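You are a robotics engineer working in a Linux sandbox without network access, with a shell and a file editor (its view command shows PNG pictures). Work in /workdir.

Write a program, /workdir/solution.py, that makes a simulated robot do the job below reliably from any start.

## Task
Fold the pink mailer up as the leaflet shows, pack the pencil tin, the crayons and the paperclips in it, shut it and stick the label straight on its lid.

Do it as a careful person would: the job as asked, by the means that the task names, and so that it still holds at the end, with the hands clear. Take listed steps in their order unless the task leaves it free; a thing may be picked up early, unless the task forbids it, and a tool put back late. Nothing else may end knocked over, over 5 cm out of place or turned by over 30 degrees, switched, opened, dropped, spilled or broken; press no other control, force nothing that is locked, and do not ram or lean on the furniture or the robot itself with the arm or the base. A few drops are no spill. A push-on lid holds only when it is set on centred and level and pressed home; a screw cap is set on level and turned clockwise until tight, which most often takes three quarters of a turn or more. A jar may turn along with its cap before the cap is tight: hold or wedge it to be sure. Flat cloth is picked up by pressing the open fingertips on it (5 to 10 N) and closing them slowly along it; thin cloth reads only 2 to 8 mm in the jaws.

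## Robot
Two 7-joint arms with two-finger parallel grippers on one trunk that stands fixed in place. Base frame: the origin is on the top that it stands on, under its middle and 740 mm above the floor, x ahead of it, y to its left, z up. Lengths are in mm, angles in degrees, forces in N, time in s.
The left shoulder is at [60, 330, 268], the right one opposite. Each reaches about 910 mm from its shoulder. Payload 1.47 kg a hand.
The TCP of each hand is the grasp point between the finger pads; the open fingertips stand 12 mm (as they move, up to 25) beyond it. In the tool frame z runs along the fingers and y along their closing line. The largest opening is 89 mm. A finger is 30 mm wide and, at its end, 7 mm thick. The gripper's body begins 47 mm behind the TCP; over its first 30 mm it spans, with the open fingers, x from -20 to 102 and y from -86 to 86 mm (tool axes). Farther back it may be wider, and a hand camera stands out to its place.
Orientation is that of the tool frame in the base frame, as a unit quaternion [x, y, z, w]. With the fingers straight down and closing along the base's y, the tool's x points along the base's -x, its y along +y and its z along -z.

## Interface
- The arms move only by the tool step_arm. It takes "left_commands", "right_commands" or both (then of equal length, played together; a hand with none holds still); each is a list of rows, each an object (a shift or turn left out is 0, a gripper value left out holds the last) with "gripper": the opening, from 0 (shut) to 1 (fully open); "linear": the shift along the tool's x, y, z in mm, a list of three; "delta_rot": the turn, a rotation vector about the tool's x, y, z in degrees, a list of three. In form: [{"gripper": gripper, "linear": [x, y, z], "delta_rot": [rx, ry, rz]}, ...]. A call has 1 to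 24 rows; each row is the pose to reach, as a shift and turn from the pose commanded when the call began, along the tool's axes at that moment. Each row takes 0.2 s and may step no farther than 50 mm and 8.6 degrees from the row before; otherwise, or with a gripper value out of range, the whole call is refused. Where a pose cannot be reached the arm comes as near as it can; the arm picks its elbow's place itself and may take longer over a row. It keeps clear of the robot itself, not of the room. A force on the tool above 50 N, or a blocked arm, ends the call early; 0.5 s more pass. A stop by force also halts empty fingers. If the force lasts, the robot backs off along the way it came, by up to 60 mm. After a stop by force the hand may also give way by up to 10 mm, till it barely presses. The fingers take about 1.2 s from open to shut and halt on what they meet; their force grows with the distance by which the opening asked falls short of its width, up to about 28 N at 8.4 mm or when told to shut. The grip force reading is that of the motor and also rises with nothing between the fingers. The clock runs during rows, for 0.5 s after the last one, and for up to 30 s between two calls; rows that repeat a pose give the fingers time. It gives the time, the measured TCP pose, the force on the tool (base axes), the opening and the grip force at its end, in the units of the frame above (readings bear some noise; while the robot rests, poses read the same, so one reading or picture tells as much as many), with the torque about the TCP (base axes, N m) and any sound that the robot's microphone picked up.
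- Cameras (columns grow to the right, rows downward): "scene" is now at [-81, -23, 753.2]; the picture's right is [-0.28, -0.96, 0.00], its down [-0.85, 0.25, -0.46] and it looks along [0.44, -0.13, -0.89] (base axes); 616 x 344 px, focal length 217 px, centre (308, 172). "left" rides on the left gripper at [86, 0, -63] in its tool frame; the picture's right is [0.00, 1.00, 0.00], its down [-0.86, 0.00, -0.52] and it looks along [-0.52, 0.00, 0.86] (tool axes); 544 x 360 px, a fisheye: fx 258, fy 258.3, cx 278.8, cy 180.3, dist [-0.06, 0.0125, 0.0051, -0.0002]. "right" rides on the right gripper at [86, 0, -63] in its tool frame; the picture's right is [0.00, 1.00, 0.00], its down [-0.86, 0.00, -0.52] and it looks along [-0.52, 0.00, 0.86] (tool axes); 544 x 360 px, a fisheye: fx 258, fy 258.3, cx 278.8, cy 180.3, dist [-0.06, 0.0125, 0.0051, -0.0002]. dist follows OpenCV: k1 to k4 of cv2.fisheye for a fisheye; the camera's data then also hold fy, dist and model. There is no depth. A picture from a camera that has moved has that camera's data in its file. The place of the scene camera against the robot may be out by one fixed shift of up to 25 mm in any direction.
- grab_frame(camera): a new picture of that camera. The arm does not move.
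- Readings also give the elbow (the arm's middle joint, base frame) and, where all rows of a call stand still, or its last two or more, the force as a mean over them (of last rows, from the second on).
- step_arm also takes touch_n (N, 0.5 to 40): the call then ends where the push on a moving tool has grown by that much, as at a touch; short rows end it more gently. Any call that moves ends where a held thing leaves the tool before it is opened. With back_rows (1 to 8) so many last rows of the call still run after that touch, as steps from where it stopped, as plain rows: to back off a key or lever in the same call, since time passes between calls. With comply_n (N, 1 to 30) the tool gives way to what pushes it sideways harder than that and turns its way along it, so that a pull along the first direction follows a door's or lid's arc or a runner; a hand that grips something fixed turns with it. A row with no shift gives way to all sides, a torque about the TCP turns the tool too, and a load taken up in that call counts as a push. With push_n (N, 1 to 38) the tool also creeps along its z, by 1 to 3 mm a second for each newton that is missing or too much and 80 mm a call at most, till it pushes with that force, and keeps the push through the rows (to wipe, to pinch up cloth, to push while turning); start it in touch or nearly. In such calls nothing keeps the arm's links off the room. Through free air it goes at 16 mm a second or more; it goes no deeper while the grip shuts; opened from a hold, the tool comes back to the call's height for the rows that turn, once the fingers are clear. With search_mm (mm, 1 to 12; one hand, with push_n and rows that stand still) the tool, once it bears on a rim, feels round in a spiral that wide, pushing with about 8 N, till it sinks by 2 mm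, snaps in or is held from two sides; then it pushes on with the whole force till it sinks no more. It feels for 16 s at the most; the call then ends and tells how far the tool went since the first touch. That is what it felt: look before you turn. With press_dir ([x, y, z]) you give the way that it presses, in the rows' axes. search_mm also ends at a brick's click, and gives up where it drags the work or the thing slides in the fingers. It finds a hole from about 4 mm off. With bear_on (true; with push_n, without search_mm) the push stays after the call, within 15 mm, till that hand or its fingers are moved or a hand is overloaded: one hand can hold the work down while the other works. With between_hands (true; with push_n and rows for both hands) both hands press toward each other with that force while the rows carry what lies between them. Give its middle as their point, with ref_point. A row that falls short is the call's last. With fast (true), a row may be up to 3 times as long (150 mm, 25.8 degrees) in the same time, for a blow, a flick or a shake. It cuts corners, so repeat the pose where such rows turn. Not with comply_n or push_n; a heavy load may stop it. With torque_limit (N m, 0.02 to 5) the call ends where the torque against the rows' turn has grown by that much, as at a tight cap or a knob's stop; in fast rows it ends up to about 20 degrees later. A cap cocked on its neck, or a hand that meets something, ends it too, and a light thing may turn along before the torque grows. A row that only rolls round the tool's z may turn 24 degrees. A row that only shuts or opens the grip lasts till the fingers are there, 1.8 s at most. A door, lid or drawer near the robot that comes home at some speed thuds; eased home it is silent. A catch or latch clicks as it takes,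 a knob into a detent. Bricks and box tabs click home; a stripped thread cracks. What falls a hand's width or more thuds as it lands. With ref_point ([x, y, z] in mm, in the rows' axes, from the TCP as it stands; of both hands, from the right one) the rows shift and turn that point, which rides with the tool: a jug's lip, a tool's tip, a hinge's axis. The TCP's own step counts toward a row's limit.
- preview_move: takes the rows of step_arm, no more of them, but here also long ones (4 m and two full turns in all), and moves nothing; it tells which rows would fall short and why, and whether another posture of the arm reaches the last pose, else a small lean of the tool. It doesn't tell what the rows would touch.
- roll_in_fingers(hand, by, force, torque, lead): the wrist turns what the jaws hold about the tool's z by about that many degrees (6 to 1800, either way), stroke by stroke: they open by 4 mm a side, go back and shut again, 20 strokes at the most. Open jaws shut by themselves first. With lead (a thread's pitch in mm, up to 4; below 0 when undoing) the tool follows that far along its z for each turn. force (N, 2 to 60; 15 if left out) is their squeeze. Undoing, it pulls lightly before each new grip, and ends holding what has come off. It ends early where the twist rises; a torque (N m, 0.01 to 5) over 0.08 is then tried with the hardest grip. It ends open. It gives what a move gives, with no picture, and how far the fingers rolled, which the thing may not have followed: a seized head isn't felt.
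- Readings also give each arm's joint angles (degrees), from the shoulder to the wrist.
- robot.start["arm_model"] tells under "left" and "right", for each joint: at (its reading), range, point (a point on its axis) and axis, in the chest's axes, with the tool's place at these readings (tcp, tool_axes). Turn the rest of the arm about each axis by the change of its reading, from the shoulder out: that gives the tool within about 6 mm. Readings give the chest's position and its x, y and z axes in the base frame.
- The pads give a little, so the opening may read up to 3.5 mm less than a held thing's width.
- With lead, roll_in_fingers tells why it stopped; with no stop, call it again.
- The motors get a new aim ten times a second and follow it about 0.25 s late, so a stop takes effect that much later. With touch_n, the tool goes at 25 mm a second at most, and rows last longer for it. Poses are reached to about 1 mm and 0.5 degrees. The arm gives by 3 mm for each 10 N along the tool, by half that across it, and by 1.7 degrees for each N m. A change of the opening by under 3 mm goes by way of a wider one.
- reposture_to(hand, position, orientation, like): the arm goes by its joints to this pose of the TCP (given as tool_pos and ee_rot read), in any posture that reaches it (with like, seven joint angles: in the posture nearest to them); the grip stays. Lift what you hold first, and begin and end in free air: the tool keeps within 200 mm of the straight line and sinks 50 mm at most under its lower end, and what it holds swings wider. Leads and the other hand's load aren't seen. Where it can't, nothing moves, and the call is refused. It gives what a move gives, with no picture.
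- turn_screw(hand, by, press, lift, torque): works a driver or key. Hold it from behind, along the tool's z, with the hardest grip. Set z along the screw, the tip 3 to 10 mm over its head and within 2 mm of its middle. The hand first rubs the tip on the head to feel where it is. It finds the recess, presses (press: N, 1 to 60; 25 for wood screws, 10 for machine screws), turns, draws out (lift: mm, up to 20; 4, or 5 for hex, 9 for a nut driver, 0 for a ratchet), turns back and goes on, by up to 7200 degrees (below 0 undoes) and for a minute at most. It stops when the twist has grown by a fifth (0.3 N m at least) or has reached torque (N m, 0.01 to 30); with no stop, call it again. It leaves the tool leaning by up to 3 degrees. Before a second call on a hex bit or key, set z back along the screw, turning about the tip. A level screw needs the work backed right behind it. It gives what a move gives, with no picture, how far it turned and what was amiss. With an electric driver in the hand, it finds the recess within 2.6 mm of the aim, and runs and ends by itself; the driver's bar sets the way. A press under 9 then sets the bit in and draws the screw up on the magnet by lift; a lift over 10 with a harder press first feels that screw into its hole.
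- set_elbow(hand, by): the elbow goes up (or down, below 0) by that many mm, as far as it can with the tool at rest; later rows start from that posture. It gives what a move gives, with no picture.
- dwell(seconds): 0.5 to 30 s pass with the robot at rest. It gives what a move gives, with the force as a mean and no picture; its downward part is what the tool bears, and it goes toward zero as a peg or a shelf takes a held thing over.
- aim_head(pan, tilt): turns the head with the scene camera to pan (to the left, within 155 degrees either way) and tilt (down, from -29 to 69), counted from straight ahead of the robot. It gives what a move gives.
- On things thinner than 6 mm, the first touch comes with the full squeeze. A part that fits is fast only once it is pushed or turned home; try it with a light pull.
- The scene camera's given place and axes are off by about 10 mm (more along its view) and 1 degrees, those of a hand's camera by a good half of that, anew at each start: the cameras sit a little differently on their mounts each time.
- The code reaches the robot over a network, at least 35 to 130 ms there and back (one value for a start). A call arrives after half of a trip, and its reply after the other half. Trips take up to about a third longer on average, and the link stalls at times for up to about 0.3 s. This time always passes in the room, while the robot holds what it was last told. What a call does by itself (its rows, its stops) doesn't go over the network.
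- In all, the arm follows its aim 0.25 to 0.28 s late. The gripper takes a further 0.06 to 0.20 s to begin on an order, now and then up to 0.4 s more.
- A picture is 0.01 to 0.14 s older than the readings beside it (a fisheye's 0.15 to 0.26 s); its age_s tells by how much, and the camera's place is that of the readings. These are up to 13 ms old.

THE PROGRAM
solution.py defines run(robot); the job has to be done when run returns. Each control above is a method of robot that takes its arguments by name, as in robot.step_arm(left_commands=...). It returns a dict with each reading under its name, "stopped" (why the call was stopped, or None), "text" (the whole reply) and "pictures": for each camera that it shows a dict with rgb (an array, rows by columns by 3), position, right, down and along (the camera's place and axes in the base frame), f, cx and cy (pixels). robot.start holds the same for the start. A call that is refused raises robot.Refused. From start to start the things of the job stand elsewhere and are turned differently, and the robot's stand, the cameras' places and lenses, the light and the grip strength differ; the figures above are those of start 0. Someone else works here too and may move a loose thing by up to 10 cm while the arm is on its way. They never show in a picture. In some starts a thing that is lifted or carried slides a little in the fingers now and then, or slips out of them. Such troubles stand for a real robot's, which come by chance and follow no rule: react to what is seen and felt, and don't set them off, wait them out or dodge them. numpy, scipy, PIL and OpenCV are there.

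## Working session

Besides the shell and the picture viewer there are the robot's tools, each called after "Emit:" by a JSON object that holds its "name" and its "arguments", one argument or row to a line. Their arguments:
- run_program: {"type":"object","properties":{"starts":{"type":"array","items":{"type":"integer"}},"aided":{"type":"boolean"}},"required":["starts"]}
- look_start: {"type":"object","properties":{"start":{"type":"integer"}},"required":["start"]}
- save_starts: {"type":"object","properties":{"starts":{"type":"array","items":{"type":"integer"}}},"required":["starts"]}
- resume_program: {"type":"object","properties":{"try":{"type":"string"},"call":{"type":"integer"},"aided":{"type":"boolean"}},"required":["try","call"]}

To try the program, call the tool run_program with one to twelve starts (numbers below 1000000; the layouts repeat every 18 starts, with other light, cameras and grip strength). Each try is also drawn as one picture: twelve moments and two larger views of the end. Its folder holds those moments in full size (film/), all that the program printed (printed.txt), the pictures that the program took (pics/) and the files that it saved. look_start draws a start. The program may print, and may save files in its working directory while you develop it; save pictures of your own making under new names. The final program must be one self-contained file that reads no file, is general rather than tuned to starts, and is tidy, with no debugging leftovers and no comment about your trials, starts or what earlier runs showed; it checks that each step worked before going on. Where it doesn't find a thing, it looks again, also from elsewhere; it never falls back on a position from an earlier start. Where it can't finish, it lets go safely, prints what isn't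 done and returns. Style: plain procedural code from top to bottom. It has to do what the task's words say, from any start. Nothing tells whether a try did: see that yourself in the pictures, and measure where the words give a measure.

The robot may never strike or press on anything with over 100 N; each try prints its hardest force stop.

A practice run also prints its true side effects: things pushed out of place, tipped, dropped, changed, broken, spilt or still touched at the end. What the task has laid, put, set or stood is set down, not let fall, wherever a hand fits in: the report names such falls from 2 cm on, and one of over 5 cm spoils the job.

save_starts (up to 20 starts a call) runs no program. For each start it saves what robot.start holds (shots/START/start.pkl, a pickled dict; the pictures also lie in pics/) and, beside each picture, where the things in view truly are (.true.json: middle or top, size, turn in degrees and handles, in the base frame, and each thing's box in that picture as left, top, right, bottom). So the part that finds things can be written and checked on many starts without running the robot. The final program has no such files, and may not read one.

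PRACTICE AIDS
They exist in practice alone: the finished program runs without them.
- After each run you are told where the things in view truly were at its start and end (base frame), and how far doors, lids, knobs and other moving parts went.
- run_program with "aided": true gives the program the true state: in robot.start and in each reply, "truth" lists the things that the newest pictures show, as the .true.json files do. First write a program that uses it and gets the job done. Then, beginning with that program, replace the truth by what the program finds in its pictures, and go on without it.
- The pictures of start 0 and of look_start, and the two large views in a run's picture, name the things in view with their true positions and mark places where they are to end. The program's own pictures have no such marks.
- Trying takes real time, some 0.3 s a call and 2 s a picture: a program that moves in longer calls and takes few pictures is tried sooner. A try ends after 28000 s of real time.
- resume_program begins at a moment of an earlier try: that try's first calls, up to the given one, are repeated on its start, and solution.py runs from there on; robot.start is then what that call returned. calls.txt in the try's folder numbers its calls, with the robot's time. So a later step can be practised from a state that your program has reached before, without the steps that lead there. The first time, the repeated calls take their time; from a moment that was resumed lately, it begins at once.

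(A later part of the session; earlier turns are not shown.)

```bash
cd /workdir; sed -n 1,560p dev/job.py
```

```text
# ---------------------------------------------------------------- finding things

def look(*cameras):
    wait(0.5)
    return [take_picture(camera) for camera in cameras]


def survey(swing=6):
    for hand in sorted(HANDS, key=lambda hand: -abs(tool_pose(hand)[1, 3])):
        park(hand, swing)
    return look('scene', *HANDS)


def spot(name, views, calibrate=False):
    """Look for the flat mailer, the label on its feeder or one of the goods in some pictures; tell whether it is there."""
    turns, reaches = (0,), (8, 5, 3)
    if name == 'mailer':
        shape, reaches = {'pink': mailer_faces({})}, (16, 10, 6, 4, 3)
        guesses = search(views, [('pink', shape['pink'], 1)], 2, 8, 1)
    elif name == 'label':
        shape, turns = FEEDER, (0, 90, 180, 270)
        rim = [slab(-59, 59, 52, 91), slab(-59, -52, -25, 52), slab(52, 59, -25, 52)]
        guesses = search(views, [('white', shape['white'], 0.4), ('dark', rim, 0.6)], 75, 5, 6)
    else:
        colour, size = GOODS[name]
        shape = {colour: cuboid(*size)}
        guesses = search(views, [(colour, shape[colour][:1], 1)], size[2], 5, 3)
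    for guess in guesses:
        fits = [fit_outline(views, lying(shape), guess + (0, 0, turn), (40, 40, 20), reaches, calibrate) for turn in turns]
        numbers, share = max(fits, key=lambda fit: fit[1])
        if share > 0.45:
            break
    else:
        return False
    if name == 'mailer':
        st.mailer = flat_pose(*numbers)
    else:
        corners = np.vstack(sum(shape.values(), []))
        st.places[name] = flat_pose(*numbers)
        st.blocks[name] = st.places[name] @ pose((corners.max(0) + corners.min(0)) / 2), np.ptp(corners, axis=0) / 2, 0
    return True


def find(name, views, calibrate=False):
    """Find a thing in these pictures, or else in new ones from other places."""
    swings = [55, -25, 6]
    while not spot(name, views, calibrate):
        if not swings:
            raise Failed(f'the {name} could not be found')
        views = survey(swings.pop(0))


def look_over_table():
    """Find the table and all things. The flat mailer, seen from all round, shows how the cameras really sit."""
    note(st.robot.aim_head(pan=0, tilt=65))
    views = survey()
    st.table = find_table(views)
    find('mailer', views, calibrate=True)
    middle = np.array([300, 0.6 * st.mailer[1, 3], 270])
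    for hand in HANDS:
        outward = (middle - st.model[hand]['point'][0]) * (1, 1, 0)
        for turn in (-115, 0, 115):
            travel(hand, [(pose(middle, tool_axes(-UP, spin(UP * turn) @ outward)), 0)])
            views += look(hand)
        park(hand)
    find('mailer', views, calibrate=True)
    st.table = find_table(views[:3])
    for name in (*GOODS, 'label'):
        find(name, views)


def pink_cover(views, place, folds):
    """How well the mailer, at a place and with given creases, covers the pink in some pictures."""
    faces = [carry(place, face) for face in mailer_faces(folds)]
    return sum(np.sum(silhouette(view, faces) * (view.looks['pink'] - 0.35)) for view in views)


def trace_mailer(views):
    """Roughly where the half-made mailer has got to, as a pose."""
    place = st.mailer
    for step in (50, 50, 25, 25, 12, 12, 6):
        options = [place @ flat_pose(*(np.array(way) - 1) * (step, step, step / 5)) for way in np.ndindex(3, 3, 3)]
        place = max(options, key=lambda option: pink_cover(views, option, st.folds))
    return place


def see_mailer(side, *gauged):
    """Look at the half-made mailer from one end, and measure its place and its loose creases anew.

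    The gauged creases are first sought over their whole range; the least of their angles is given.
    """
    hand, outward = hand_on(side), unit(side * U - 0.8 * V)
    loose = [name for name in st.folds if name not in st.locked]

    def model(numbers):
        return lying({'pink': mailer_faces({**st.folds, **dict(zip(loose, numbers[3:]))})})(numbers[:3])

    for lean, height, lost in ((20, 240, False), (5, 310, True), (12, 280, True)):
        travel(hand, on_mailer(tips_at((side * 175, -85, height), leaning(outward, lean, outward))))
        views, folds = look(hand, 'scene', OTHER[hand]), dict(st.folds)
        place = trace_mailer(views[:2]) if lost else st.mailer
        for name in gauged:
            folds[name] = max(range(-28, 125, 4), key=lambda angle:
                              pink_cover(views[:2], place, {**folds, name: angle}) - 3 * abs(angle - st.folds[name]))
        guess = [*place[:2, 3], heading(place[:, 0])] + [folds[name] for name in loose]
        numbers, share = fit_outline(views, model, guess, [20, 20, 8] + [4] * len(loose), (20,) * lost + (12, 8, 5, 3))
        if share > (0.45 if lost else 0.6):
            st.mailer = flat_pose(*numbers[:3])
            st.folds.update(zip(loose, numbers[3:]))
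            return min([st.folds[name] for name in gauged], default=None)
    raise Failed('the mailer does not look as it should')


# ---------------------------------------------------------------- hand poses on the mailer

FRONT, BACK = np.array([0, -64, 1.5]), np.array([0, 64, 1.5])


def on_mailer(*path):
    return [(st.mailer @ target, opening) for target, opening in path]


def offset(waypoint, by):
    return pose(st.mailer[:3, :3] @ by) @ waypoint[0], waypoint[1]


def above(waypoint, height):
    return offset(waypoint, height * UP)


def leaning(toward, angle, camera):
    """Axes of a hand that points down, with its wrist leaning toward one side."""
    return spin(np.cross(UP, unit(toward)) * angle) @ tool_axes(-UP, camera)


def hand_on(side):
    """The hand that works at the mailer's +u end (side 1) or its -u end (side -1)."""
    return 'left' if side * st.mailer[1, 0] > 0 else 'right'


def tip_height(hand):
    half = width(hand) / 2 + 7
    corners = [(x, y, tip_reach(min(width(hand), OPEN))) for x in (-15, 15) for y in (-half, half)]
    return carry(tool_pose(hand), corners)[:, 2].min()


def pushing(point, normal, axes):
    """The shut hand with its fingertips against a point of a panel that faces along normal."""
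    x, y, z = normal @ axes
    clearance = 15 * abs(x) + max(half * abs(y) + back * z for half, back in ((7, 0), (13, 15), (13, 27)))
    return on_mailer(tips_at(point + normal * clearance, axes))[0]


def front_flap(side):
    return SimpleNamespace(frame=flat_pose(side * 30, -64, 0), length=75, camera=side)


def side_flap(side, v):
    return SimpleNamespace(frame=flat_pose(side * 183, v, side * 90), length=82 + 3 * (abs(v) > 8), camera=-side)


def on_edge(flap, angle, lean, opening=OPEN, depth=0.0, bite=0.0):
    """The open hand with the inside of one finger behind the free edge of a flap that stands at an angle.

    The finger reaches past the edge by depth and aims into it by bite.
    """
    axes = leaning(-V, lean, flap.camera * U)
    point = carry(turn_about(1.5 * UP, -U * angle), (0, bite - flap.length, 0.7))
    return st.mailer @ flap.frame @ tips_at(point + depth * axes[:, 2], axes, opening, -V)[0], opening


def on_front_wall(u, lean=0.0, floor=0.0, wall=90.0):
    """The shut hand on the front wall, leaning toward the nearer end, for angles of the floor and the wall to the table."""
    end = np.sign(u) * U
    motion = pose(128 * np.array([0, 1 - cos(floor), sin(floor)])) @ turn_about(FRONT, U * (90 - wall))
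    return st.mailer @ motion @ tips_at((u, -64, 46), leaning(end, lean, end), 3)[0], 0


def behind_lid(side, angle):
    """The open hand with one finger under the lid's wing, for an angle of the back wall."""
    over = np.interp(angle, (80, 105), (0, 1))
    axes = (spin(-U * np.interp(angle, (60, 90), (5, 0)))
            @ leaning(side * U, np.interp(angle, (25, 80), (5, 28)), side * U + 0.36 * over * V))
    depth = np.interp(angle, (25, 85), (35, 25))
    point = carry(turn_about(BACK, U * angle), (side * (126 - 22 * over), 251 - depth * over, 0.7))
    return on_mailer(tips_at(point + depth * (1 - over) * axes[:, 2], axes, OPEN, V))[0]


def on_back(side, angle, radius):
    """The shut hand behind the back wall or the lid, so far from the back wall's crease."""
    along, normal = np.array([0, cos(angle), sin(angle)]), np.array([0, sin(angle), -cos(angle)])
    point = BACK + side * np.interp(radius, (66, 246), (25, 65)) * U + radius * along + 1.5 * normal
    return pushing(point, normal, leaning(V, np.interp(angle, (60, 125), (0, 8)), side * U))


def behind_ear(side, end, angle):
    """The shut hand outside an ear of the back wall (end 1) or the front wall (end -1)."""
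    along, normal = np.array([(side * cos(angle), -end * sin(angle), 0), (side * sin(angle), end * cos(angle), 0)])
    turn, lean, height, radius = 0, 25, 34, 48
    if end > 0:
        turn, lean, height, radius = (np.interp(angle, (15, 75), ends) for ends in ((0, 48), (48, 35), (24, 28), (51, 48)))
    point = [side * 104.5, end * 72, height] + radius * along + 1.5 * normal
    return pushing(point, normal, spin(-side * turn * UP) @ leaning(side * U, lean, -V))


def under_side(side, radius, angle, lean=25, opening=60):
    """The open hand with its outer finger under a side flap, so far from the outer wall's crease."""
    point = np.array([side * (108 + radius * cos(angle)), 0, 1.5 + radius * sin(angle)])
    return on_mailer(tips_at(point, leaning(side * U, lean, -V), opening, side * U))[0]


def astride_side(side, u, z, lean, opening):
    """The hand astride a side wall, with its outer fingertip at u and z and its wrist clear of the upright lid."""
    axes = spin(U * np.clip(lean, 4, 6)) @ leaning(side * U, lean, -V)
    return on_mailer(tips_at((side * u, -22, z), axes, opening, side * U))[0]


def lid_frames(lid, tuck):
    """Frames on the lid's crease and on the tuck flap's: z runs along the panel, and y out of its outer face."""
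    first = pose((0, 64, 76.5), spin(U * lid))
    return first, first @ pose(125 * UP, spin(U * tuck))


def on_tuck_flap(side, lid, tuck, opening, back=0):
    axes = leaning(side * U, 55, side * U)
    return st.mailer @ lid_frames(lid, tuck)[1] @ tips_at((side * 62, 0, 42) - back * axes[:, 2], axes, 3)[0], opening


def behind_wing(side, angle):
    along, normal = np.array([(side * cos(angle), -sin(angle), 0), (side * sin(angle), cos(angle), 0)])
    axes = spin(-side * np.interp(angle, (10, 150), (18, 58)) * UP) @ leaning(side * U, 72, -side * U)
    return pushing([side * 97, 64 - 10 * cos(angle), 146] + 48 * along + 1.5 * normal, normal, axes)


def over_lid(side, lid, radius, lean, opening):
    """The hand astride the tuck flap's crease, with its rear fingertip on the lid."""
    point = carry(lid_frames(lid, 0)[0], (side * 20, 1.5, radius))
    return on_mailer(tips_at(point, leaning(-V, lean, side * U), opening, V))[0]


def tucking(side, lid, tuck, lean, reach=45):
    """The same, with its front fingertip on the tuck flap, so far from the crease."""
    first, second = lid_frames(lid, tuck)
    _, depth, radius = carry(np.linalg.inv(first) @ second, (0, 1.5, reach))
    opening = (1.5 - depth) / cos(lid - lean)
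    return over_lid(side, lid, radius - opening * sin(lid - lean), lean, opening)


# ---------------------------------------------------------------- holding the mailer

def hold_down(hand, point, axes, newtons):
    down = pushing(np.array(point), UP, axes)
    travel(hand, [above(down, 130), down])
    move(hand, [above(down, 3)])
    bear_down(hand, newtons)


def hold_floor(side):
    """Press on the floor just beyond its middle, leaning out of the other hand's way: more so if the wrist must flip over."""
    hand, point = hand_on(side), np.array([-side * 15, 52, 3])
    for outward in (side * U, side * U + 0.2 * V):
        axes = leaning(outward, 28, outward)
        if rate_postures(hand, [above(pushing(point, UP, axes), height) for height in (130, 0)])[0][0, 5] > 0:
            break
    hold_down(hand, point, axes, 30)


def hold_flap(side):
    """Press on a side flap that still lies flat, at a spot that has the table under it."""
    for v in (-8, 10, 28, 46):
        if table_room(carry(st.mailer, (side * 176, v, 0))) > 15:
            return hold_down(hand_on(side), (side * 176, v, 3), leaning(side * U, 28, -V), 30)
    raise Failed('the mailer hangs too far over the edge of the table')


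def let_up(hand, height=130):
    shift(hand, 25 * UP, step=12)
    settle(hand)
    shift(hand, (height - 25) * UP)


def step_aside(side):
    let_up(hand_on(side), 50)
    shift(hand_on(side), st.mailer[:3, :3] @ (side * 90, 0, 90))


def holds_card(hand):
    return 1.5 < width(hand) < 5.5


def take_front_wall(side, lean=4):
    """Pinch the front wall, which holds the mailer still for the other hand."""
    hand = hand_on(side)
    for _ in range(3):
        closing = [(offset(on_front_wall(side * 45, lean), -opening / 7 * V)[0], opening) for opening in (70, 55, 40, 25, 10, 0)]
        travel(hand, [above(closing[0], 100), closing[0]])
        if not move(hand, closing, rest=5) and holds_card(hand):
            st.folds['front'] = 89
            return
        leave_front_wall(side)
        see_mailer(side)
    raise Failed('the front wall could not be held')


def leave_front_wall(side):
    grip(hand_on(side), 40)
    let_up(hand_on(side), 110)


def overbend(hand, path, seconds):
    """Push a panel along a path and hold it there while its crease takes a set; give its force, in the mailer's axes."""
    move(hand, path)
    wait(seconds)
    return force(hand) @ st.mailer[:3, :3]


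# ---------------------------------------------------------------- the workplace

def table_edge():
    """How far ahead of the robot the table ends."""
    return 300 + table_room((300, 0))


def moved_to(place, path):
    return [(place @ np.linalg.inv(st.mailer) @ target, opening) for target, opening in path]


def creasing(side):
    return [on_front_wall(side * 30, 0, floor, wall) for floor, wall in ((0, 90), (72, 90), (0, 112))]


def slide_to(x, y, yaw, bend):
    """The mailer's poses on its way to a place; with a bend above 1 it goes sideways first, with one below 1 forward."""
    (x0, y0), yaw0 = st.mailer[:2, 3], heading(st.mailer[:, 0])
    return [flat_pose(x0 + (x - x0) * ahead, y0 + (y - y0) * aside, yaw0 + wrap(yaw - yaw0) * aside)
            for ahead, aside in np.linspace(0.1, 1, 10)[:, None] ** np.maximum((bend, 1 / bend), 1)]


def folding_work(side):
    """The hands' most cramped paths in folding, each with the end of the mailer whose hand takes it."""
    work = [(side, creasing(side)), (-side, [behind_lid(-side, angle) for angle in (24, 80, 138)]),
            (-side, [on_back(-side, 56, 246), on_back(-side, 156, 66)])]
    for end in (1, -1):
        work += [(end, [offset(behind_ear(end, 1, -44), (end * 50, 15, 10)), behind_ear(end, 1, 60), behind_ear(end, -1, 0)]),
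                 (end, [on_edge(side_flap(end, -34 * (end != side)), 0, 4, bite=-14), astride_side(end, 275, 60, 45, 64)])]
    return work


def space_needed(side):
    """In the mailer's frame: marks along the edges of the blank, and balls that fill the hands at their work."""
    rim = np.vstack([np.linspace(face, np.roll(face, 1, axis=0), 7).reshape(-1, 3) for face in mailer_faces({'front': 90})])
    balls = [hand_balls([target], opening) for _, path in folding_work(side) for target, opening in moved_to(pose(), path)]
    return rim + 7 * UP, np.vstack([ball[0][0] for ball in balls]), np.concatenate([ball[1] for ball in balls])


def swept(way, rim, middles, radii):
    """Balls for all the space that the blank takes on its way, and the hands at its end."""
    marks = np.vstack([carry(place, rim) for place in way])
    return np.vstack([marks, carry(way[-1], middles)])[None], np.append(np.zeros(len(marks)), radii)


def choose_workplace(side):
    """The way to a place where the mailer's front faces away from the robot, its lid has room to rise and both hands can work."""
    space = space_needed(side)
    lid = space[0][space[0][:, 1] > 139]
    posts = [(-10, 0)] + [st.model[hand]['point'][0][:2] for hand in HANDS]

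    def crowding(x, y, yaw, bend):
        goal, balls = flat_pose(x, y, yaw), swept(slide_to(x, y, yaw, bend), *space)
        gaps = np.linalg.norm(carry(goal, lid)[:, None, :2] - posts, axis=2).min(0)
        lacks = [min(5 * (15 - room(balls, [block])[0]), 12 if name in GOODS else 500) for name, block in st.blocks.items()]
        lacks += [3 * (60 - gaps[0]), 3 * (76 - gaps[1:].min()), 0.4 * (x + 46 - table_edge()), bend != 1,
                  3 * (20 - table_room(carry(goal, [(176, 46, 0), (-176, 46, 0)])).min())]
        return np.maximum(lacks, 0).sum() + 0.05 * abs(abs(y) - 175) + 0.3 * abs(yaw - 90) + 0.05 * abs(x - 380)

    farthest, best = min(table_edge() - 30, 396), (np.inf, None)
    places = [(farthest - back, np.sign(st.mailer[1, 3]) * y, yaw)
              for back in (0, 16, 36) for y in range(70, 261, 15) for yaw in range(75, 106, 5)]
    options = [min((crowding(*place, bend), place, bend) for bend in (1, 4, 0.25)) for place in places]
    for cost, place, bend in sorted(options)[:60]:
        for end, path in folding_work(side):
            if cost < best[0]:
                cost += max(22 - rate_postures(hand_on(end), moved_to(flat_pose(*place), path))[1][0], 0)
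        best = min(best, (cost, (*place, bend)), key=lambda option: option[0])
    return slide_to(*best[1])


def clear_workplace(side):
    """Choose the way to the workplace, and set aside the goods that the mailer or the hands would sweep along."""
    way = choose_workplace(side)
    balls = swept(way, *space_needed(side))
    for attempt in range(8):
        names = [name for name in GOODS if room(balls, [st.blocks[name]])[0] < 12]
        if not names:
            return way
        carry_over(names[0], attempt, balls)
        find('mailer', survey())
    raise Failed('no room could be made for folding')


# ---------------------------------------------------------------- folding

def feel_edge(hand, flap, newtons):
    """Skim the table with one fingertip till it pushes on a flap's edge; give the bite and the height aimed at."""
    lift = 3.0
    for bite, height in ((-11, 2), (-8, 1), (-5, 0)):
        move(hand, [above(on_edge(flap, 0, 4, bite=bite), lift)], rest=1)
        lift += height - tip_height(hand)
    for bite in np.linspace(-4, -2, 6):
        move(hand, [above(on_edge(flap, 0, 4, bite=bite), lift)], rest=3)
        if force(hand)[2] > 1.8 or tip_height(hand) < -2:
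            break
        lift -= 0.9
    push = 0
    while push < newtons - 1.5 and bite < 22 and force(hand)[2] < 15:
        bite += np.clip((newtons - push) / 1.3, 1, 5)
        move(hand, [above(on_edge(flap, 0, 4, bite=bite), lift)], step=2, rest=3)
        push = -force(hand) @ (st.mailer @ flap.frame)[:3, 1] - 0.4 * max(force(hand)[2], 0)
    return bite, lift + max(force(hand)[2], 0) / 3


def reach_flap(hand, flap, afterwards):
    travel(hand, [above(on_edge(flap, 0, 4, bite=-14), 110), on_edge(flap, 0, 4), on_edge(flap, 20, 25), *afterwards])


def prise(hand, flap, newtons):
    """Lift a flat flap by one fingertip that pushes on its edge, till its crease takes a set; tell whether it came."""
    move(hand, [above(on_edge(flap, 0, 4, bite=-14), height) for height in (50, 6)])
    bite, lift = feel_edge(hand, flap, newtons)
    arc = [above(on_edge(flap, angle, 4, bite=bite + newtons * angle / 250), lift) for angle in np.linspace(0, 47, 9)]
    move(hand, arc, rest=8)
    came = -force(hand) @ (st.mailer @ flap.frame)[:3, 1] > 1.3
    move(hand, [on_edge(flap, angle, 4, bite=bite) for angle in (40, 33, 26)] + [on_edge(flap, 23, 4, bite=-14)])
    return came


def raise_front_wall(side):
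    """One hand holds the floor; the other lifts the front wall, and ends pinching it upright.

    Gives the way to the workplace, for which the arm's posture has been chosen too.
    """
    hand, flap = hand_on(side), front_flap(side)
    for attempt in range(5):
        way = clear_workplace(side)
        before = st.mailer
        hold_floor(-side)
        reach_flap(hand, flap, [on_front_wall(side * 30), *moved_to(way[-1], creasing(side))])
        if spot('mailer', look(hand, 'scene')) and np.linalg.norm((st.mailer - before)[:3, 3]) < 12 \
                and prise(hand, flap, 12 + attempt):
            path = [on_edge(flap, 22, 15, 70, 0, -14), on_edge(flap, 20, 25, 60, 19, -14), on_edge(flap, 20, 25, 60, 19)]
            path += [on_edge(flap, angle, min(25, 90 - angle), min(60, 115 - angle), 18 + angle / 8) for angle in range(30, 91, 10)]
            move(hand, path + [on_front_wall(side * 30)], rest=5)
            if holds_card(hand):
                st.folds['front'] = 89
                step_aside(-side)
                return way
            grip(hand, 60)
        let_up(hand)
        let_up(OTHER[hand])
        find('mailer', survey())
    raise Failed('the front wall could not be lifted')


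def move_to_workplace(side, way):
    """Slide the mailer by its front wall."""
    path = [moved_to(place, [on_front_wall(side * 30)])[0] for place in way]
    st.mailer = way[-1]
    if move(hand_on(side), path, step=12, rest=2) or not holds_card(hand_on(side)):
        raise Failed('the mailer could not be moved into the clear')


def break_long_creases(side):
    """Lift the floor by the front wall while the back wall is held flat; then bend the front wall well past upright."""
    hand, helper = hand_on(side), hand_on(-side)
    hold_down(helper, (side * 15, 100, 3), leaning(-side * U, 28, -side * U), 22)
    overbend(hand, [on_front_wall(side * 30, floor=angle) for angle in np.linspace(7, 72, 10)], 3)
    move(hand, [on_front_wall(side * 30, floor=angle) for angle in (60, 50, 40, 34)])
    step_aside(-side)
    move(hand, [on_front_wall(side * 30, floor=angle) for angle in (25, 15, 7, 0)], rest=2)
    path = [on_front_wall(side * 30, wall=angle) for angle in np.linspace(90, 139, 8)]
    overbend(hand, path, 4)
    move(hand, path[::-1] + [on_front_wall(side * 30, wall=82)], rest=2)
    if not holds_card(hand):
        raise Failed('the front wall slipped from the fingers')
    st.folds.update(front=80, back=28, lid=0)
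    hold_down(helper, (-side * 70, 20, 3), leaning(-side * U, 20, -side * U), 10)
    leave_front_wall(side)
    hold_flap(side)
    let_up(helper)
    see_mailer(-side, 'back')


def raise_back_wall(side):
    """Swing the back wall up by a finger under the lid's wing."""
    hand = hand_on(side)
    for _ in range(3):
        path = [behind_lid(side, angle) for angle in np.linspace(np.clip(st.folds['back'] - 3, 14, 40), 138, 14)]
        clear = offset(path[0], 16 * V)
        travel(hand, [above(clear, 90), clear, *path[::3]])
        move(hand, [clear])
        move(hand, path[1:], rest=10)
        move(hand, path[:4:-1] + [offset(path[5], (side * 70, 0, 30))])
        st.folds['back'] = 68
        if see_mailer(side, 'back') > 52:
            return
    raise Failed('the back wall could not be raised')


def crease_back_wall(side):
    """Push the lid far over, then press on the back wall itself, so that it springs back to upright."""
    hand = hand_on(side)
    for _ in range(3):
        path = [on_back(side, angle, 246) for angle in np.linspace(st.folds['back'] - 14, 135, 10)]
        path += [on_back(side, 134, 110), on_back(side, 130, 66), on_back(side, 140, 66)]
        travel(hand, [above(path[0], 100), *path[::3], on_back(side, 160, 66)])
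        move(hand, path)
        for angle in range(145, 167, 3):
            move(hand, [on_back(side, angle, 66)], rest=5)
            if np.linalg.norm(force(hand)) > 36:
                break
        wait(4)
        move(hand, path[:1:-1] + [above(path[2], 70)])
        st.folds.update({'back': 91, 'front': 72, ('back ear', 1): -24, ('back ear', -1): -24})
        if see_mailer(side, 'back') > 86:
            return
    raise Failed('the back wall does not stay up')


def fold_ears(side):
    hand = hand_on(side)
    for _ in range(3):
        back, front = ([behind_ear(side, end, angle) for angle in np.linspace(first, 152, 14)] for end, first in ((1, -44), (-1, 0)))
        ways = ([offset(back[0], (side * out, 15, up)) for out, up in ((50, 110), (50, 10), (0, 0))],
                [offset(front[0], (0, -out, up)) for out, up in ((45, 85), (42, 20), (24, 0))])
        travel(hand, ways[0] + back[::4] + front[::4])
        pushes = []
        for name, end, way, path in zip(('back ear', 'front ear'), (1, -1), ways, (back, front)):
            move(hand, way)
            pushes.append(-end * overbend(hand, path, 4)[1])
            move(hand, path[:6:-1] + [offset(path[7], (side * 15, 0, 80))])
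            st.folds.update({(name, side): 88, 'back': 78})
        if see_mailer(side, 'back') > 55 and min(pushes) > 0.2:
            return
    raise Failed('the ears could not be folded in')


def raise_side(side, v):
    """Prise a side flap off the table, get a finger under it and sweep it past upright."""
    hand, flap = hand_on(side), side_flap(side, v)
    for _ in range(5):
        reach_flap(hand, flap, [under_side(side, 113, 108)])
        if prise(hand, flap, 5.5):
            arc = [under_side(side, np.interp(angle, (3, 56), (146, 113)), angle) for angle in np.linspace(3, 108, 16)]
            move(hand, [under_side(side, 172, 9, 15, 70), under_side(side, 162, 3)])
            overbend(hand, arc, 4)
            move(hand, arc[:7:-1] + [offset(arc[8], (side * 15, 0, 70))])
            st.folds.update({('outer', side): 45, ('ridge', side): 10, ('inner', side): 10})
        else:
```

```bash
cd /workdir; sed -n 561,1082p dev/job.py
```

```text
            let_up(hand)
            st.folds['outer', side] = 0
        if see_mailer(side, ('outer', side)) > 28:
            return
    raise Failed('a side wall could not be raised')


def right_lid(side):
    """Set the back wall all but upright: its ears then lie under the side walls' tops, and the lid's wings behind them."""
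    hand = hand_on(side)
    path = [on_back(side, angle, 246) for angle in np.linspace(min(st.folds['back'], 80) - 12, 89.5, 5)]
    travel(hand, [above(path[0], 80), *path[::4]])
    overbend(hand, path, 3)
    move(hand, [on_back(side, 85, 246), above(on_back(side, 85, 246), 60)])
    st.folds['back'] = 88


def press_tabs_home(side):
    """Squeeze a rolled side wall till its tabs are over their slots; then press on its top with the palm and ease the grip."""
    hand, clicks = hand_on(side), st.clicks
    grip(hand, 0)
    if width(hand) < 24:
        move(hand, [astride_side(side, 110, z, 0, 12) for z in (13, 13, 13, 11, 9)], rest=2)
        for newtons, opening in [(22, 12)] + 3 * [(5, 0), (28, 0), (28, 8), (28, 12)]:
            if st.clicks > clicks:
                return
            shift(hand, (0, 0, 0), opening, rest=10, push_n=newtons, bear_on=True)
            if 'blocked' in (st.reading['stopped'] or ''):
                return


def roll_side(side):
    """Raise a side wall with one finger while the other rolls its inner half over the ears, till its tabs click."""
    hand, clicks = hand_on(side), st.clicks
    for attempt in range(4):
        if attempt or ('outer', -side) not in st.locked:
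            right_lid(side)
        way = [astride_side(side, 280, 130, 25, 64), astride_side(side, 275, 60, 45, 64)]
        way += [astride_side(side, u, z, 45, 64) for u, z in ((200, 22), (165, 25), (135, 45)) if attempt]
        path = [astride_side(side, 110, *row) for row in ((58, 45, 64), (54, 15, 62), (48, 5, 60), (36, 0, 56), (29, 0, 50),
                                                          (23, 0, 42), (18, 0, 32), (14, 0, 24), (13, 0, 18), (13, 0, 12))]
        travel(hand, way + path[::9])
        move(hand, way)
        for stretch in range(0, len(path), 2):
            if move(hand, path[stretch:stretch + 2], step=12, rest=2):
                break
        if st.clicks == clicks and tip_height(hand) < 25:
            press_tabs_home(side)
        if st.clicks > clicks:
            move(hand, [astride_side(side, 114, z, 0, 19) for z in (10, 12, 16, 30)], rest=2)
            creases = [(name, side) for name in ('outer', 'ridge', 'inner', 'front ear', 'back ear')]
            st.folds.update(dict.fromkeys(creases, 90))
            st.locked.update(creases)
            return
        grip(hand, max(width(hand) + 4, 24))
        shift(hand, 70 * UP, step=6)
        let_up(hand)
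        st.folds.update({('ridge', side): 35, ('inner', side): 70})
        see_mailer(side, ('outer', side), 'back')
    raise Failed('the tabs of a side wall did not click home')


def draw_in(side, aside):
    """Slide the mailer by the wall that a hand holds to a place between the arms, well on the table."""
    place = flat_pose(min(table_edge() - 70, 360), side * aside, 90 + side * 4)
    move(hand_on(side), moved_to(place, [(st.aim[hand_on(side)], 0)]), step=12)
    st.mailer = place


def fold_mailer():
    side = 1 if st.mailer[1, 3] * st.mailer[1, 0] > 0 else -1
    near, far = hand_on(side), hand_on(-side)
    way = raise_front_wall(side)
    park(far)
    move_to_workplace(side, way)
    break_long_creases(side)
    raise_back_wall(-side)
    crease_back_wall(-side)
    fold_ears(-side)
    hold_flap(-side)
    let_up(near)
    fold_ears(side)
    raise_side(side, 0)
    take_front_wall(side)
    let_up(far)
    raise_side(-side, -34)
    roll_side(-side)
    grip(far, 0)
    leave_front_wall(side)
    roll_side(side)
    grip(near, 0)
    grip(far, 30)
    let_up(far)
    park(far)
    draw_in(side, 120)
    grip(near, 30)
    let_up(near)
    see_mailer(side)


# ---------------------------------------------------------------- packing

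def holding(lean, roll=0.0):
    """The hand across a thing that lies along u, leaning toward its camera at the +u end."""
    height = 4 + 15 * abs(sin(lean)) + 20 * abs(sin(roll))
    return tips_at(height * UP, spin(U * roll) @ leaning(U, lean, U), 48)[0]


def slots_for(name, lean):
    """The hand's poses that lay a thing in the mailer: the two small boxes across its floor, the tin along them on top."""
    if name == 'pencil tin':
        return [st.mailer @ flat_pose(8 * end, -10, 90 - 90 * end, 20) @ holding(min(lean, 16), 8 * end) for end in (1, -1)]
    return [st.mailer @ flat_pose(*{'crayons': (31, 5), 'paperclips': (-31, 2)}[name], -90, 3) @ holding(np.clip(lean, 12, 19))]


def shoulder_berth(hand, swing):
    """The berth that the robot gives the shoulder of a parked arm, which bulges to one side."""
    shoulder = st.chest + st.model[hand]['point'][0]
    return flat_pose(*shoulder[:2], swing * np.sign(shoulder[1]), shoulder[2]) @ pose(25 * V), (0, 25, 0), 96


def swing_from(name, hand):
    """How far an arm is swung outward when parked, so that its shoulder leaves room over a thing."""
    over = st.places[name][:3, 3] + st.chest[2] * UP
    return max((6, 90), key=lambda swing: min(block_distance(over, shoulder_berth(hand, swing)), 90) - swing / 50)


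def obstacles(name):
    """All that the hand must keep off when it takes a thing, with the berth that the robot gives its own feet and shoulders."""
    berths = [shoulder_berth(hand, swing_from(name, hand)) for hand in HANDS]
    berths += [(pose(st.model[hand]['point'][0] + 40 * UP), 0, 88) for hand in HANDS]
    return robot_blocks() + berths + mailer_blocks() + [block for other, block in st.blocks.items() if other != name]


def approach(grasp, opening):
    """The way down to a thing. Between the robot's columns, the hand first comes in level from the front."""
    over = grasp @ pose(-110 * UP)
    ahead = max(220 - over[0, 3], 0) * (abs(over[1, 3]) < 300)
    return [(pose(part * ahead * U) @ over, opening) for part in (1, 0.5, 0)] + [(grasp, opening)]


def way_aside(name, hand, keep_free):
    """A short shift that takes a thing within easy reach and leaves room all round it, also from some balls."""
    ways = np.array([spin(UP * angle) @ (far * U) for angle in range(0, 360, 10) for far in range(80, 401, 20)])
    stops = st.places[name][:3, 3] + ways[:, None] * [[0.25], [0.5], [0.75], [1]]
    ends, radius = stops[:, -1], GOODS[name][1][0] / 2 + 30
    reach = np.linalg.norm(ends - st.model[hand]['point'][0], axis=1)
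    gaps = [room((stops + 110 * UP, np.array([45, 60, 75, 80])), obstacles(name)), table_room(ends) - radius,
            room((ends[:, None] + 8 * UP, radius), obstacles(name)), room((ends[:, None], 140), robot_blocks()) / 3,
            reach - 260, 680 - reach, ends[:, 0] - 200]
    if keep_free:
        gaps += [(np.linalg.norm(ends[:, None] - keep_free[0], axis=2) - keep_free[1]).min(1) - radius]
    return ways[np.argmax(np.minimum(gaps, 0).sum(0) - np.linalg.norm(ways, axis=1) / 20)]


def plan_grasp(name, caution, keep_free):
    """The hand, its pose on a thing, its opening and its pose for setting the thing down that leave the most room.

    Also tells whether the thing is only set aside: to keep some space free, or because it can only be taken awkwardly.
    """
    place, others, overhang = st.places[name], obstacles(name), GOODS[name][1][0] / 2 - 10
    options = sorted((abs(lean - 12) / 3 + abs(twist) / 3 + abs(roll) + 8 * (along > 0) + 8 * aside,
                      end + twist, lean, roll, along, aside) for aside in {True, bool(keep_free)} for end in (0, 180)
                     for twist, along in ((0, 0), (-22, 0), (22, 0), (0, overhang))[:3 + aside]
                     for lean in (12, 2, 19, 28, 40)[:4 + (along > 0)] for roll in (0, -7, 7))
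    best = -np.inf, None
    for hand in sorted(HANDS, key=lambda hand: np.linalg.norm(place[:3, 3] - st.model[hand]['point'][0])):
        margins = [rate_postures(hand, [above((slot, 0), 120), (slot, 0)])[1][0] for slot in slots_for(name, 12)]
        way = way_aside(name, hand, keep_free)
        for cost, turn, lean, roll, along, aside in options:
            grasp, opening = flat_pose(0, 0, turn) @ pose(along * U) @ holding(lean, roll), 66 if turn % 180 == 0 else 80
            goal = pose(way) @ place @ grasp if aside else slots_for(name, lean)[np.argmax(margins)]
            path = approach(place @ grasp, opening) + aside * [(pose(way / 2) @ place @ grasp, 48), (goal, 48)]
            score = min(25 + 6 * (hand_room(path[:4] + path[5:], others) - caution), 35 if aside else max(margins), 35) - cost
            if score > best[0]:
                postures, ratings = rate_postures(hand, path)
                score = min(score, ratings[0] - cost - (6 if aside else 30) * (postures[0, 5] < 0))
            if score > best[0]:
                best = score, (hand, grasp, opening, goal, aside)
    return best[1]


def is_packed(name, view, leeway):
    """Whether a thing shows on the mailer's floor, with at most some share of it where the lid's flaps come down."""
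    colour, (length, breadth, _) = GOODS[name]
    grid = np.insert(np.mgrid[-100:101:4, -60:61:4].reshape(2, -1).T, 2, 36 if name == 'pencil tin' else 20, axis=1)
    shares = (sample(view, colour, project(view, carry(st.mailer, grid))) > 0.5) * 16 / (length * breadth)
    return shares.sum() > 0.35 and shares[(abs(grid[:, 0]) > 90) | (grid[:, 1] < -54)].sum() < leeway


def holds_goods(hand):
    return 42 < width(hand) < 55 and st.opening[hand] == 0


def has_moved(before, after):
    gap = np.linalg.inv(before) @ after
    return np.linalg.norm(gap[:3, 3]) > 15 or abs(wrap(heading(gap[:, 0]), 180)) > 10


def take(name, hand, grasp, opening):
    """From above a thing, make sure that it is still there, go down and shut the fingers on it."""
    planned = st.places[name]
    if spot(name, look(hand, 'scene')) and not has_moved(planned, st.places[name]):
        grasp = st.places[name] @ flat_pose(0, 0, 180 * (planned[:, 0] @ st.places[name][:, 0] < 0)) @ grasp
        if not move(hand, [(grasp @ pose(-40 * UP), opening)], step=25, rest=1):
            if move(hand, [(grasp, opening)], touch_n=8):
                shift(hand, 5 * UP)
            grip(hand, 0)


def set_down(hand, goal):
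    """Lower a thing till it touches, and let go. If it has slid in the fingers and meets a wall, try to either side."""
    for along in (0, 14, -14, 28, -28):
        over = pose(along * unit(goal[:3, 0] * (1, 1, 0))) @ goal, 0
        move(hand, [above(over, min(st.aim[hand][2, 3] - goal[2, 3] + 12 * bool(along), 90))], rest=1)
        if not holds_goods(hand):
            break
        move(hand, [above(over, -6)], touch_n=5)
        if tool_pose(hand)[2, 3] < goal[2, 3] + 38:
            grip(hand, 59)
            break
    else:
        raise Failed('a thing did not go into the mailer')
    let_up(hand, 150)


def carry_over(name, attempt, keep_free=None):
    """Take a thing and lay it in the mailer or aside; see where it has come to lie, and tell whether it is packed."""
    hand, grasp, opening, goal, aside = plan_grasp(name, 1.5 * attempt, keep_free)
    way = approach(st.places[name] @ grasp, opening)
    park(OTHER[hand], swing_from(name, OTHER[hand]))
    travel(hand, way + aside * [((way[-1][0] + goal) / 2, 0), (goal, 0)])
    move(hand, way[2:3])
    take(name, hand, grasp, opening)
    del st.blocks[name]
    if not holds_goods(hand):
        grip(hand, opening)
    if holds_goods(hand) and aside:
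        move(hand, [above((stop, 0), 26) for stop in (st.aim[hand], goal)], step=15)
    else:
        move(hand, [(stop, st.opening[hand]) for stop, _ in way[2::-2]], step=25)
    if holds_goods(hand) and not aside:
        travel(hand, [above((goal, 0), 125), (goal, 0)], load=70)
    if holds_goods(hand):
        set_down(hand, goal)
    views = look(hand)
    if not aside and is_packed(name, views[0], 0.02 + 0.05 * attempt):
        return True
    find(name, views)
    return False


def pack(name):
    if not any(carry_over(name, attempt) for attempt in range(8)):
        raise Failed(f'the {name} could not be packed')


def pack_goods():
    for name in GOODS:
        pack(name)


# ---------------------------------------------------------------- shutting

def crease_tuck_flap(side):
    hand = hand_on(side)
    for _ in range(3):
        fold = [on_tuck_flap(side, -angle / 14, angle, 0) for angle in np.linspace(0, 132, 14)]
        clear = on_tuck_flap(side, 0, 0, 70, 100)
        travel(hand, [clear, *fold[::4], fold[-1]])
        move(hand, [on_tuck_flap(side, 0, 0, 70)])
        grip(hand, 0)
        if holds_card(hand):
            overbend(hand, fold, 4)
            move(hand, fold[:8:-1] + [on_tuck_flap(side, 0, 76, 0)])
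            grip(hand, 25)
            move(hand, [on_tuck_flap(side, 0, 76, 25, 100)])
            st.folds['tuck'] = 70
            return
        grip(hand, 70)
        move(hand, [clear])
        see_mailer(side)
    raise Failed('the tuck flap could not be folded')


def fold_wing(side):
    hand = hand_on(side)
    for _ in range(3):
        path = [behind_wing(side, angle) for angle in np.linspace(0, 170, 18)]
        way = [offset(path[0], (side * out, back, up)) for out, back, up in ((70, 10, 50), (55, 42, 20), (0, 42, 0))]
        travel(hand, way + path[1::4])
        move(hand, way)
        overbend(hand, path, 5)
        move(hand, path[:7:-1] + [offset(path[8], (side * 50, 0, 40))])
        st.folds['wing', side] = 96
        if see_mailer(side, ('wing', side)) > 84:
            return
    raise Failed('a wing of the lid could not be folded in')


def hold_ridge(side):
    """Press on the top of a side wall with a hand that lies nearly level, out of the lid's way."""
    hand = hand_on(side)
    down, = on_mailer(tips_at((side * 102, -30, 85), leaning(side * U, 72, -V)))
    travel(hand, [offset(down, (side * 70, 0, 30)), down])
    move(hand, [above(down, 12), above(down, 3)])
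    bear_down(hand, 12)


def lower_lid(side):
    """One finger brings the lid down while the other keeps the tuck flap curled in, till it is behind the front wall."""
    hand = hand_on(side)
    first = over_lid(side, 0, 108, -38, 62)
    way = [offset(first, (0, 35, up)) for up in (80, 10)] + [first]
    path = [tucking(side, *row) for row in ((3, 85, -27), (6, 98, -18), (10, 108, -10), (20, 113, -2), (30, 113, 4), (40, 114, 10))]
    travel(hand, way + path[::2] + [tucking(side, 62, 113, 20), over_lid(side, 90, 70, 0, 84)])
    move(hand, way)
    for waypoint in path:
        move(hand, [waypoint], step=15)
    for tuck in (118, 124, 130):
        for row in ((50, tuck, 15), (56, tuck, 18), (62, tuck, 20), (67, tuck, 18, 40), (73, tuck - 3, 13, 28), (78, 110, 8, 16)):
            move(hand, [tucking(side, *row)], step=15, rest=2)
            if force(hand)[2] > 9:
                break
        else:
            return
        move(hand, [tucking(side, lid, tuck + 6, lean) for lid, lean in ((52, 16), (42, 11))], step=8, rest=3)
    raise Failed('the tuck flap did not go in behind the front wall')


def press_lid_home(side):
    """The other hand makes way; one finger presses the lid down, and the second pushes the front wall upright."""
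    hand = hand_on(side)
    move(hand, [over_lid(side, 78, 68, 4, 80)], step=15)
    shift(OTHER[hand], 12 * UP, step=6)
    shift(OTHER[hand], st.mailer[:3, :3] @ (-side * 80, 0, 30))
    move(hand, [over_lid(side, *row) for row in ((88, 70, 0, 84), (90, 68, 14, 84))], step=6)
    move(hand, [over_lid(side, 90.5, 66, 14, opening) for opening in (80, 74, 70, 66)], rest=5)
    move(hand, [over_lid(side, 90, 66, 14, opening) for opening in (70, 74, 80)], rest=2)
    let_up(hand, 60)


def shut_mailer():
    side = 1 if st.mailer[1, 3] > 0 else -1
    near, far = hand_on(side), hand_on(-side)
    park(near)
    see_mailer(-side)
    take_front_wall(side, 20)
    park(far)
    draw_in(side, 50)
    see_mailer(-side)
    crease_tuck_flap(-side)
    fold_wing(-side)
    leave_front_wall(side)
    park(near)
    take_front_wall(-side, 20)
    fold_wing(side)
    hold_ridge(side)
    leave_front_wall(-side)
    lower_lid(-side)
    press_lid_home(-side)
    st.folds.update({'front': 90, 'back': 90, 'lid': 90, 'tuck': 90, ('wing', 1): 95, ('wing', -1): 95})
    st.locked.update(set(st.folds) - {'lid'})
    down = pushing(np.array([0, -40, 76]), UP, tool_axes(-UP, -side * U))
    move(far, [above(down, 70)])
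    move(far, [above(down, 5)], step=10)
    bear_down(far, 8)
    height = tip_height(far)
    let_up(far)
    park(near)
    if see_mailer(-side, 'lid') < 78 or height > 79:
        raise Failed('the lid did not go home')


# ---------------------------------------------------------------- labelling

def on_label(frame, corner, pitch, camera, opening=0, back=0):
    """The hand at a front corner of a label that lies level at a pose. The corner bends up along the fingers."""
    axes = leaning(-V, 90 - pitch, camera * U)
    return frame @ tips_at((corner * 35, -17, 0.7) - (14 + back) * axes[:, 2], axes, opening)[0], opening


def laying(corner, camera, droop, opening=0, back=0):
    """The hand with the label's far edge on the lid, while the label still slopes down by an angle."""
    frame = st.mailer @ pose((12, 68.5 - 67 * cos(min(droop, 35)), 76 + 67 * sin(droop)))
    return on_label(frame, corner, 35, camera, opening, back)


def plan_peeling():
    """The hand, corner, pitch and side of the camera with the most room, at the feeder and over the lid."""
    top = st.places['label'] @ pose(75 * UP)
    hand = min(HANDS, key=lambda hand: np.linalg.norm(top[:3, 3] - st.model[hand]['point'][0]))
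    at_lid = {camera: rate_postures(hand, [laying(0, camera, 90), laying(0, camera, 0)])[1][0] for camera in (1, -1)}

    def score(option):
        path = [on_label(top @ pose(by), *option, 34) for by in (-45 * V, 0 * V, 100 * UP)]
        clear = hand_room(path, robot_blocks() + mailer_blocks())
        return min(rate_postures(hand, path)[1][0], clear + 10, at_lid[option[2]], 30) - abs(option[1] - 24) / 3

    return hand, *max(((corner, pitch, camera) for corner in (1, -1) for pitch in (24, 16, 32) for camera in (1, -1)), key=score)


def peel_label():
    """Pinch a corner of the label and roll it up sideways till the label comes off the feeder."""
    for _ in range(5):
        planned = st.places['label']
        hand, corner, pitch, camera = plan_peeling()
        outward = unit((planned[:3, 3] - st.model[hand]['point'][0]) + 100 * (U - planned[:3, 1]))
        travel(hand, [tips_at(planned[:3, 3] + 110 * outward + 200 * UP, leaning(outward, 25, outward))])
        find('label', look(hand))
        if has_moved(planned, st.places['label']):
            continue
        top = st.places['label'] @ pose(75 * UP)
        way = [on_label(top @ pose(by), corner, pitch, camera, 34) for by in ((0, -60, 40), -45 * V, 0 * V)]
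        travel(hand, way)
        move(hand, way[1:], step=15, rest=2)
        grip(hand, 0)
        for roll in (5, 10, 20, 30, 45):
            rolled = on_label(top @ turn_about((corner * 16.7, 0, 0), -V * roll * corner), corner, pitch, camera)
            move(hand, [rolled], rest=4)
            move(hand, [above(rolled, 3)], rest=4)
            if np.linalg.norm(force(hand)) < 1.5:
                move(hand, [above(rolled, 15)], step=4)
                move(hand, [above(rolled, 50), above(on_label(top, corner, 35, camera), 120)])
                return hand, corner, camera
        grip(hand, 10)
        move(hand, [on_label(top, corner, pitch, camera, 10, 50)], step=4)
    raise Failed('the label did not come off its feeder')


def see_label(side, height, droop):
    """Look for the label at a height over the mailer; give its u, v and yaw, or None."""
    def model(numbers):
        frame = st.mailer @ flat_pose(*numbers[:3], height) @ turn_about(-17 * V, -U * numbers[3])
        return {'white': [carry(frame, slab(-50, 50, -50, 50))]}

    for turn in (1, 0):
        travel(hand_on(side), on_mailer(tips_at((12 + side * 40, 30, 260), leaning(side * U, 10, side * U + turn * V))))
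        numbers, share = fit_outline(look(hand_on(side), 'scene'), model, (12, 7, 0, droop), (15, 15, 10, 1 + droop / 5), (24, 14, 8, 4, 3))
        if share > 0.35:
            return numbers[:3]
    return None


def lay_label():
    """Bring the label over the lid, see how it hangs and lay it down; the other hand holds it there while the first lets go.

    Gives the end of the mailer at which that other hand works.
    """
    for _ in range(3):
        for hand in HANDS:
            park(hand)
        hand, corner, camera = peel_label()
        side = -1 if hand == hand_on(1) else 1
        path = [laying(corner, camera, droop) for droop in (90, 60, 43, 33, 23, 16, 9, 3, 0)] + [laying(corner, camera, 0, 10, 45)]
        travel(hand, [above(path[0], 50), path[-2]], load=90)
        move(hand, path[:1], step=5)
        hanging = see_label(side, 143, 50)
        if hanging is not None:
            due = np.array([11, 11, 3.5 * corner])
            slid = flat_pose(*(hanging - np.clip(hanging - due, -3, 3))) @ np.linalg.inv(flat_pose(*due))
            path = moved_to(st.mailer @ np.linalg.inv(slid), path)
            move(hand, path[:-1], step=5, rest=3)
            hold_down(OTHER[hand], (12, 10, 76), leaning(side * U + 0.3 * V, 40, side * U), 10)
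            grip(hand, 10)
            move(hand, path[-1:], step=2)
            shift(hand, 50 * UP)
            park(hand)
            return side
    raise Failed('the label did not stay in the fingers')


def stick_label():
    side = lay_label()
    hand = hand_on(side)
    for u, v in ((0, 1), (1, 1), (1, 0), (-1, 0), (-1, 1), (-1, -1), (0, -1), (1, -1)):
        down = pushing(np.array([12 + 33 * u, 1.5 + 33 * v, 76]), UP, tool_axes(-UP, side * U))
        let_up(hand, 28)
        move(hand, [above(down, 24), above(down, 12), above(down, 6)], step=15)
        bear_down(hand, 7)
    let_up(hand)
    see_mailer(side)
    stuck = see_label(side, 77, 0)
    if stuck is None or any(abs(stuck) > (45, 15, 8)):
        raise Failed('the label does not lie straight on the lid')


# ---------------------------------------------------------------- the job

def start_up(robot):
    st.robot, st.reading, st.model = robot, robot.start, robot.start['arm_model']
    st.chest = np.array(robot.start['chest position'])
    st.aim = {hand: tool_pose(hand) for hand in HANDS}
    st.opening = {hand: width(hand) for hand in HANDS}
    st.casts, st.mounts = {}, {camera: np.zeros(6) for camera in ('scene', *HANDS)}
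    st.mailer, st.folds, st.locked = pose(), {}, set()
    st.places, st.blocks, st.bearing, st.clicks = {}, {}, {}, 0


def let_go():
    """Set down what a hand still carries, and take both hands off the work."""
    for hand in HANDS:
        if holds_goods(hand):
            shift(hand, -tip_height(hand) * UP, touch_n=5)
        grip(hand, min(width(hand) + 14, OPEN))
        let_up(hand)


def run(robot):
    start_up(robot)
    steps = [(look_over_table, 'finding the things'), (fold_mailer, 'folding the mailer'), (pack_goods, 'packing it'),
             (shut_mailer, 'shutting it'), (stick_label, 'sticking the label on')]
    for index, (step, _) in enumerate(steps):
        try:
            step()
        except (Failed, robot.Refused) as trouble:
            print(f'Stopped: {trouble}. Not done: {", ".join(words for _, words in steps[index:])}.')
            let_go()
            return
    for hand in HANDS:
        park(hand)
    print('The mailer is folded, packed, shut and labelled.')
```

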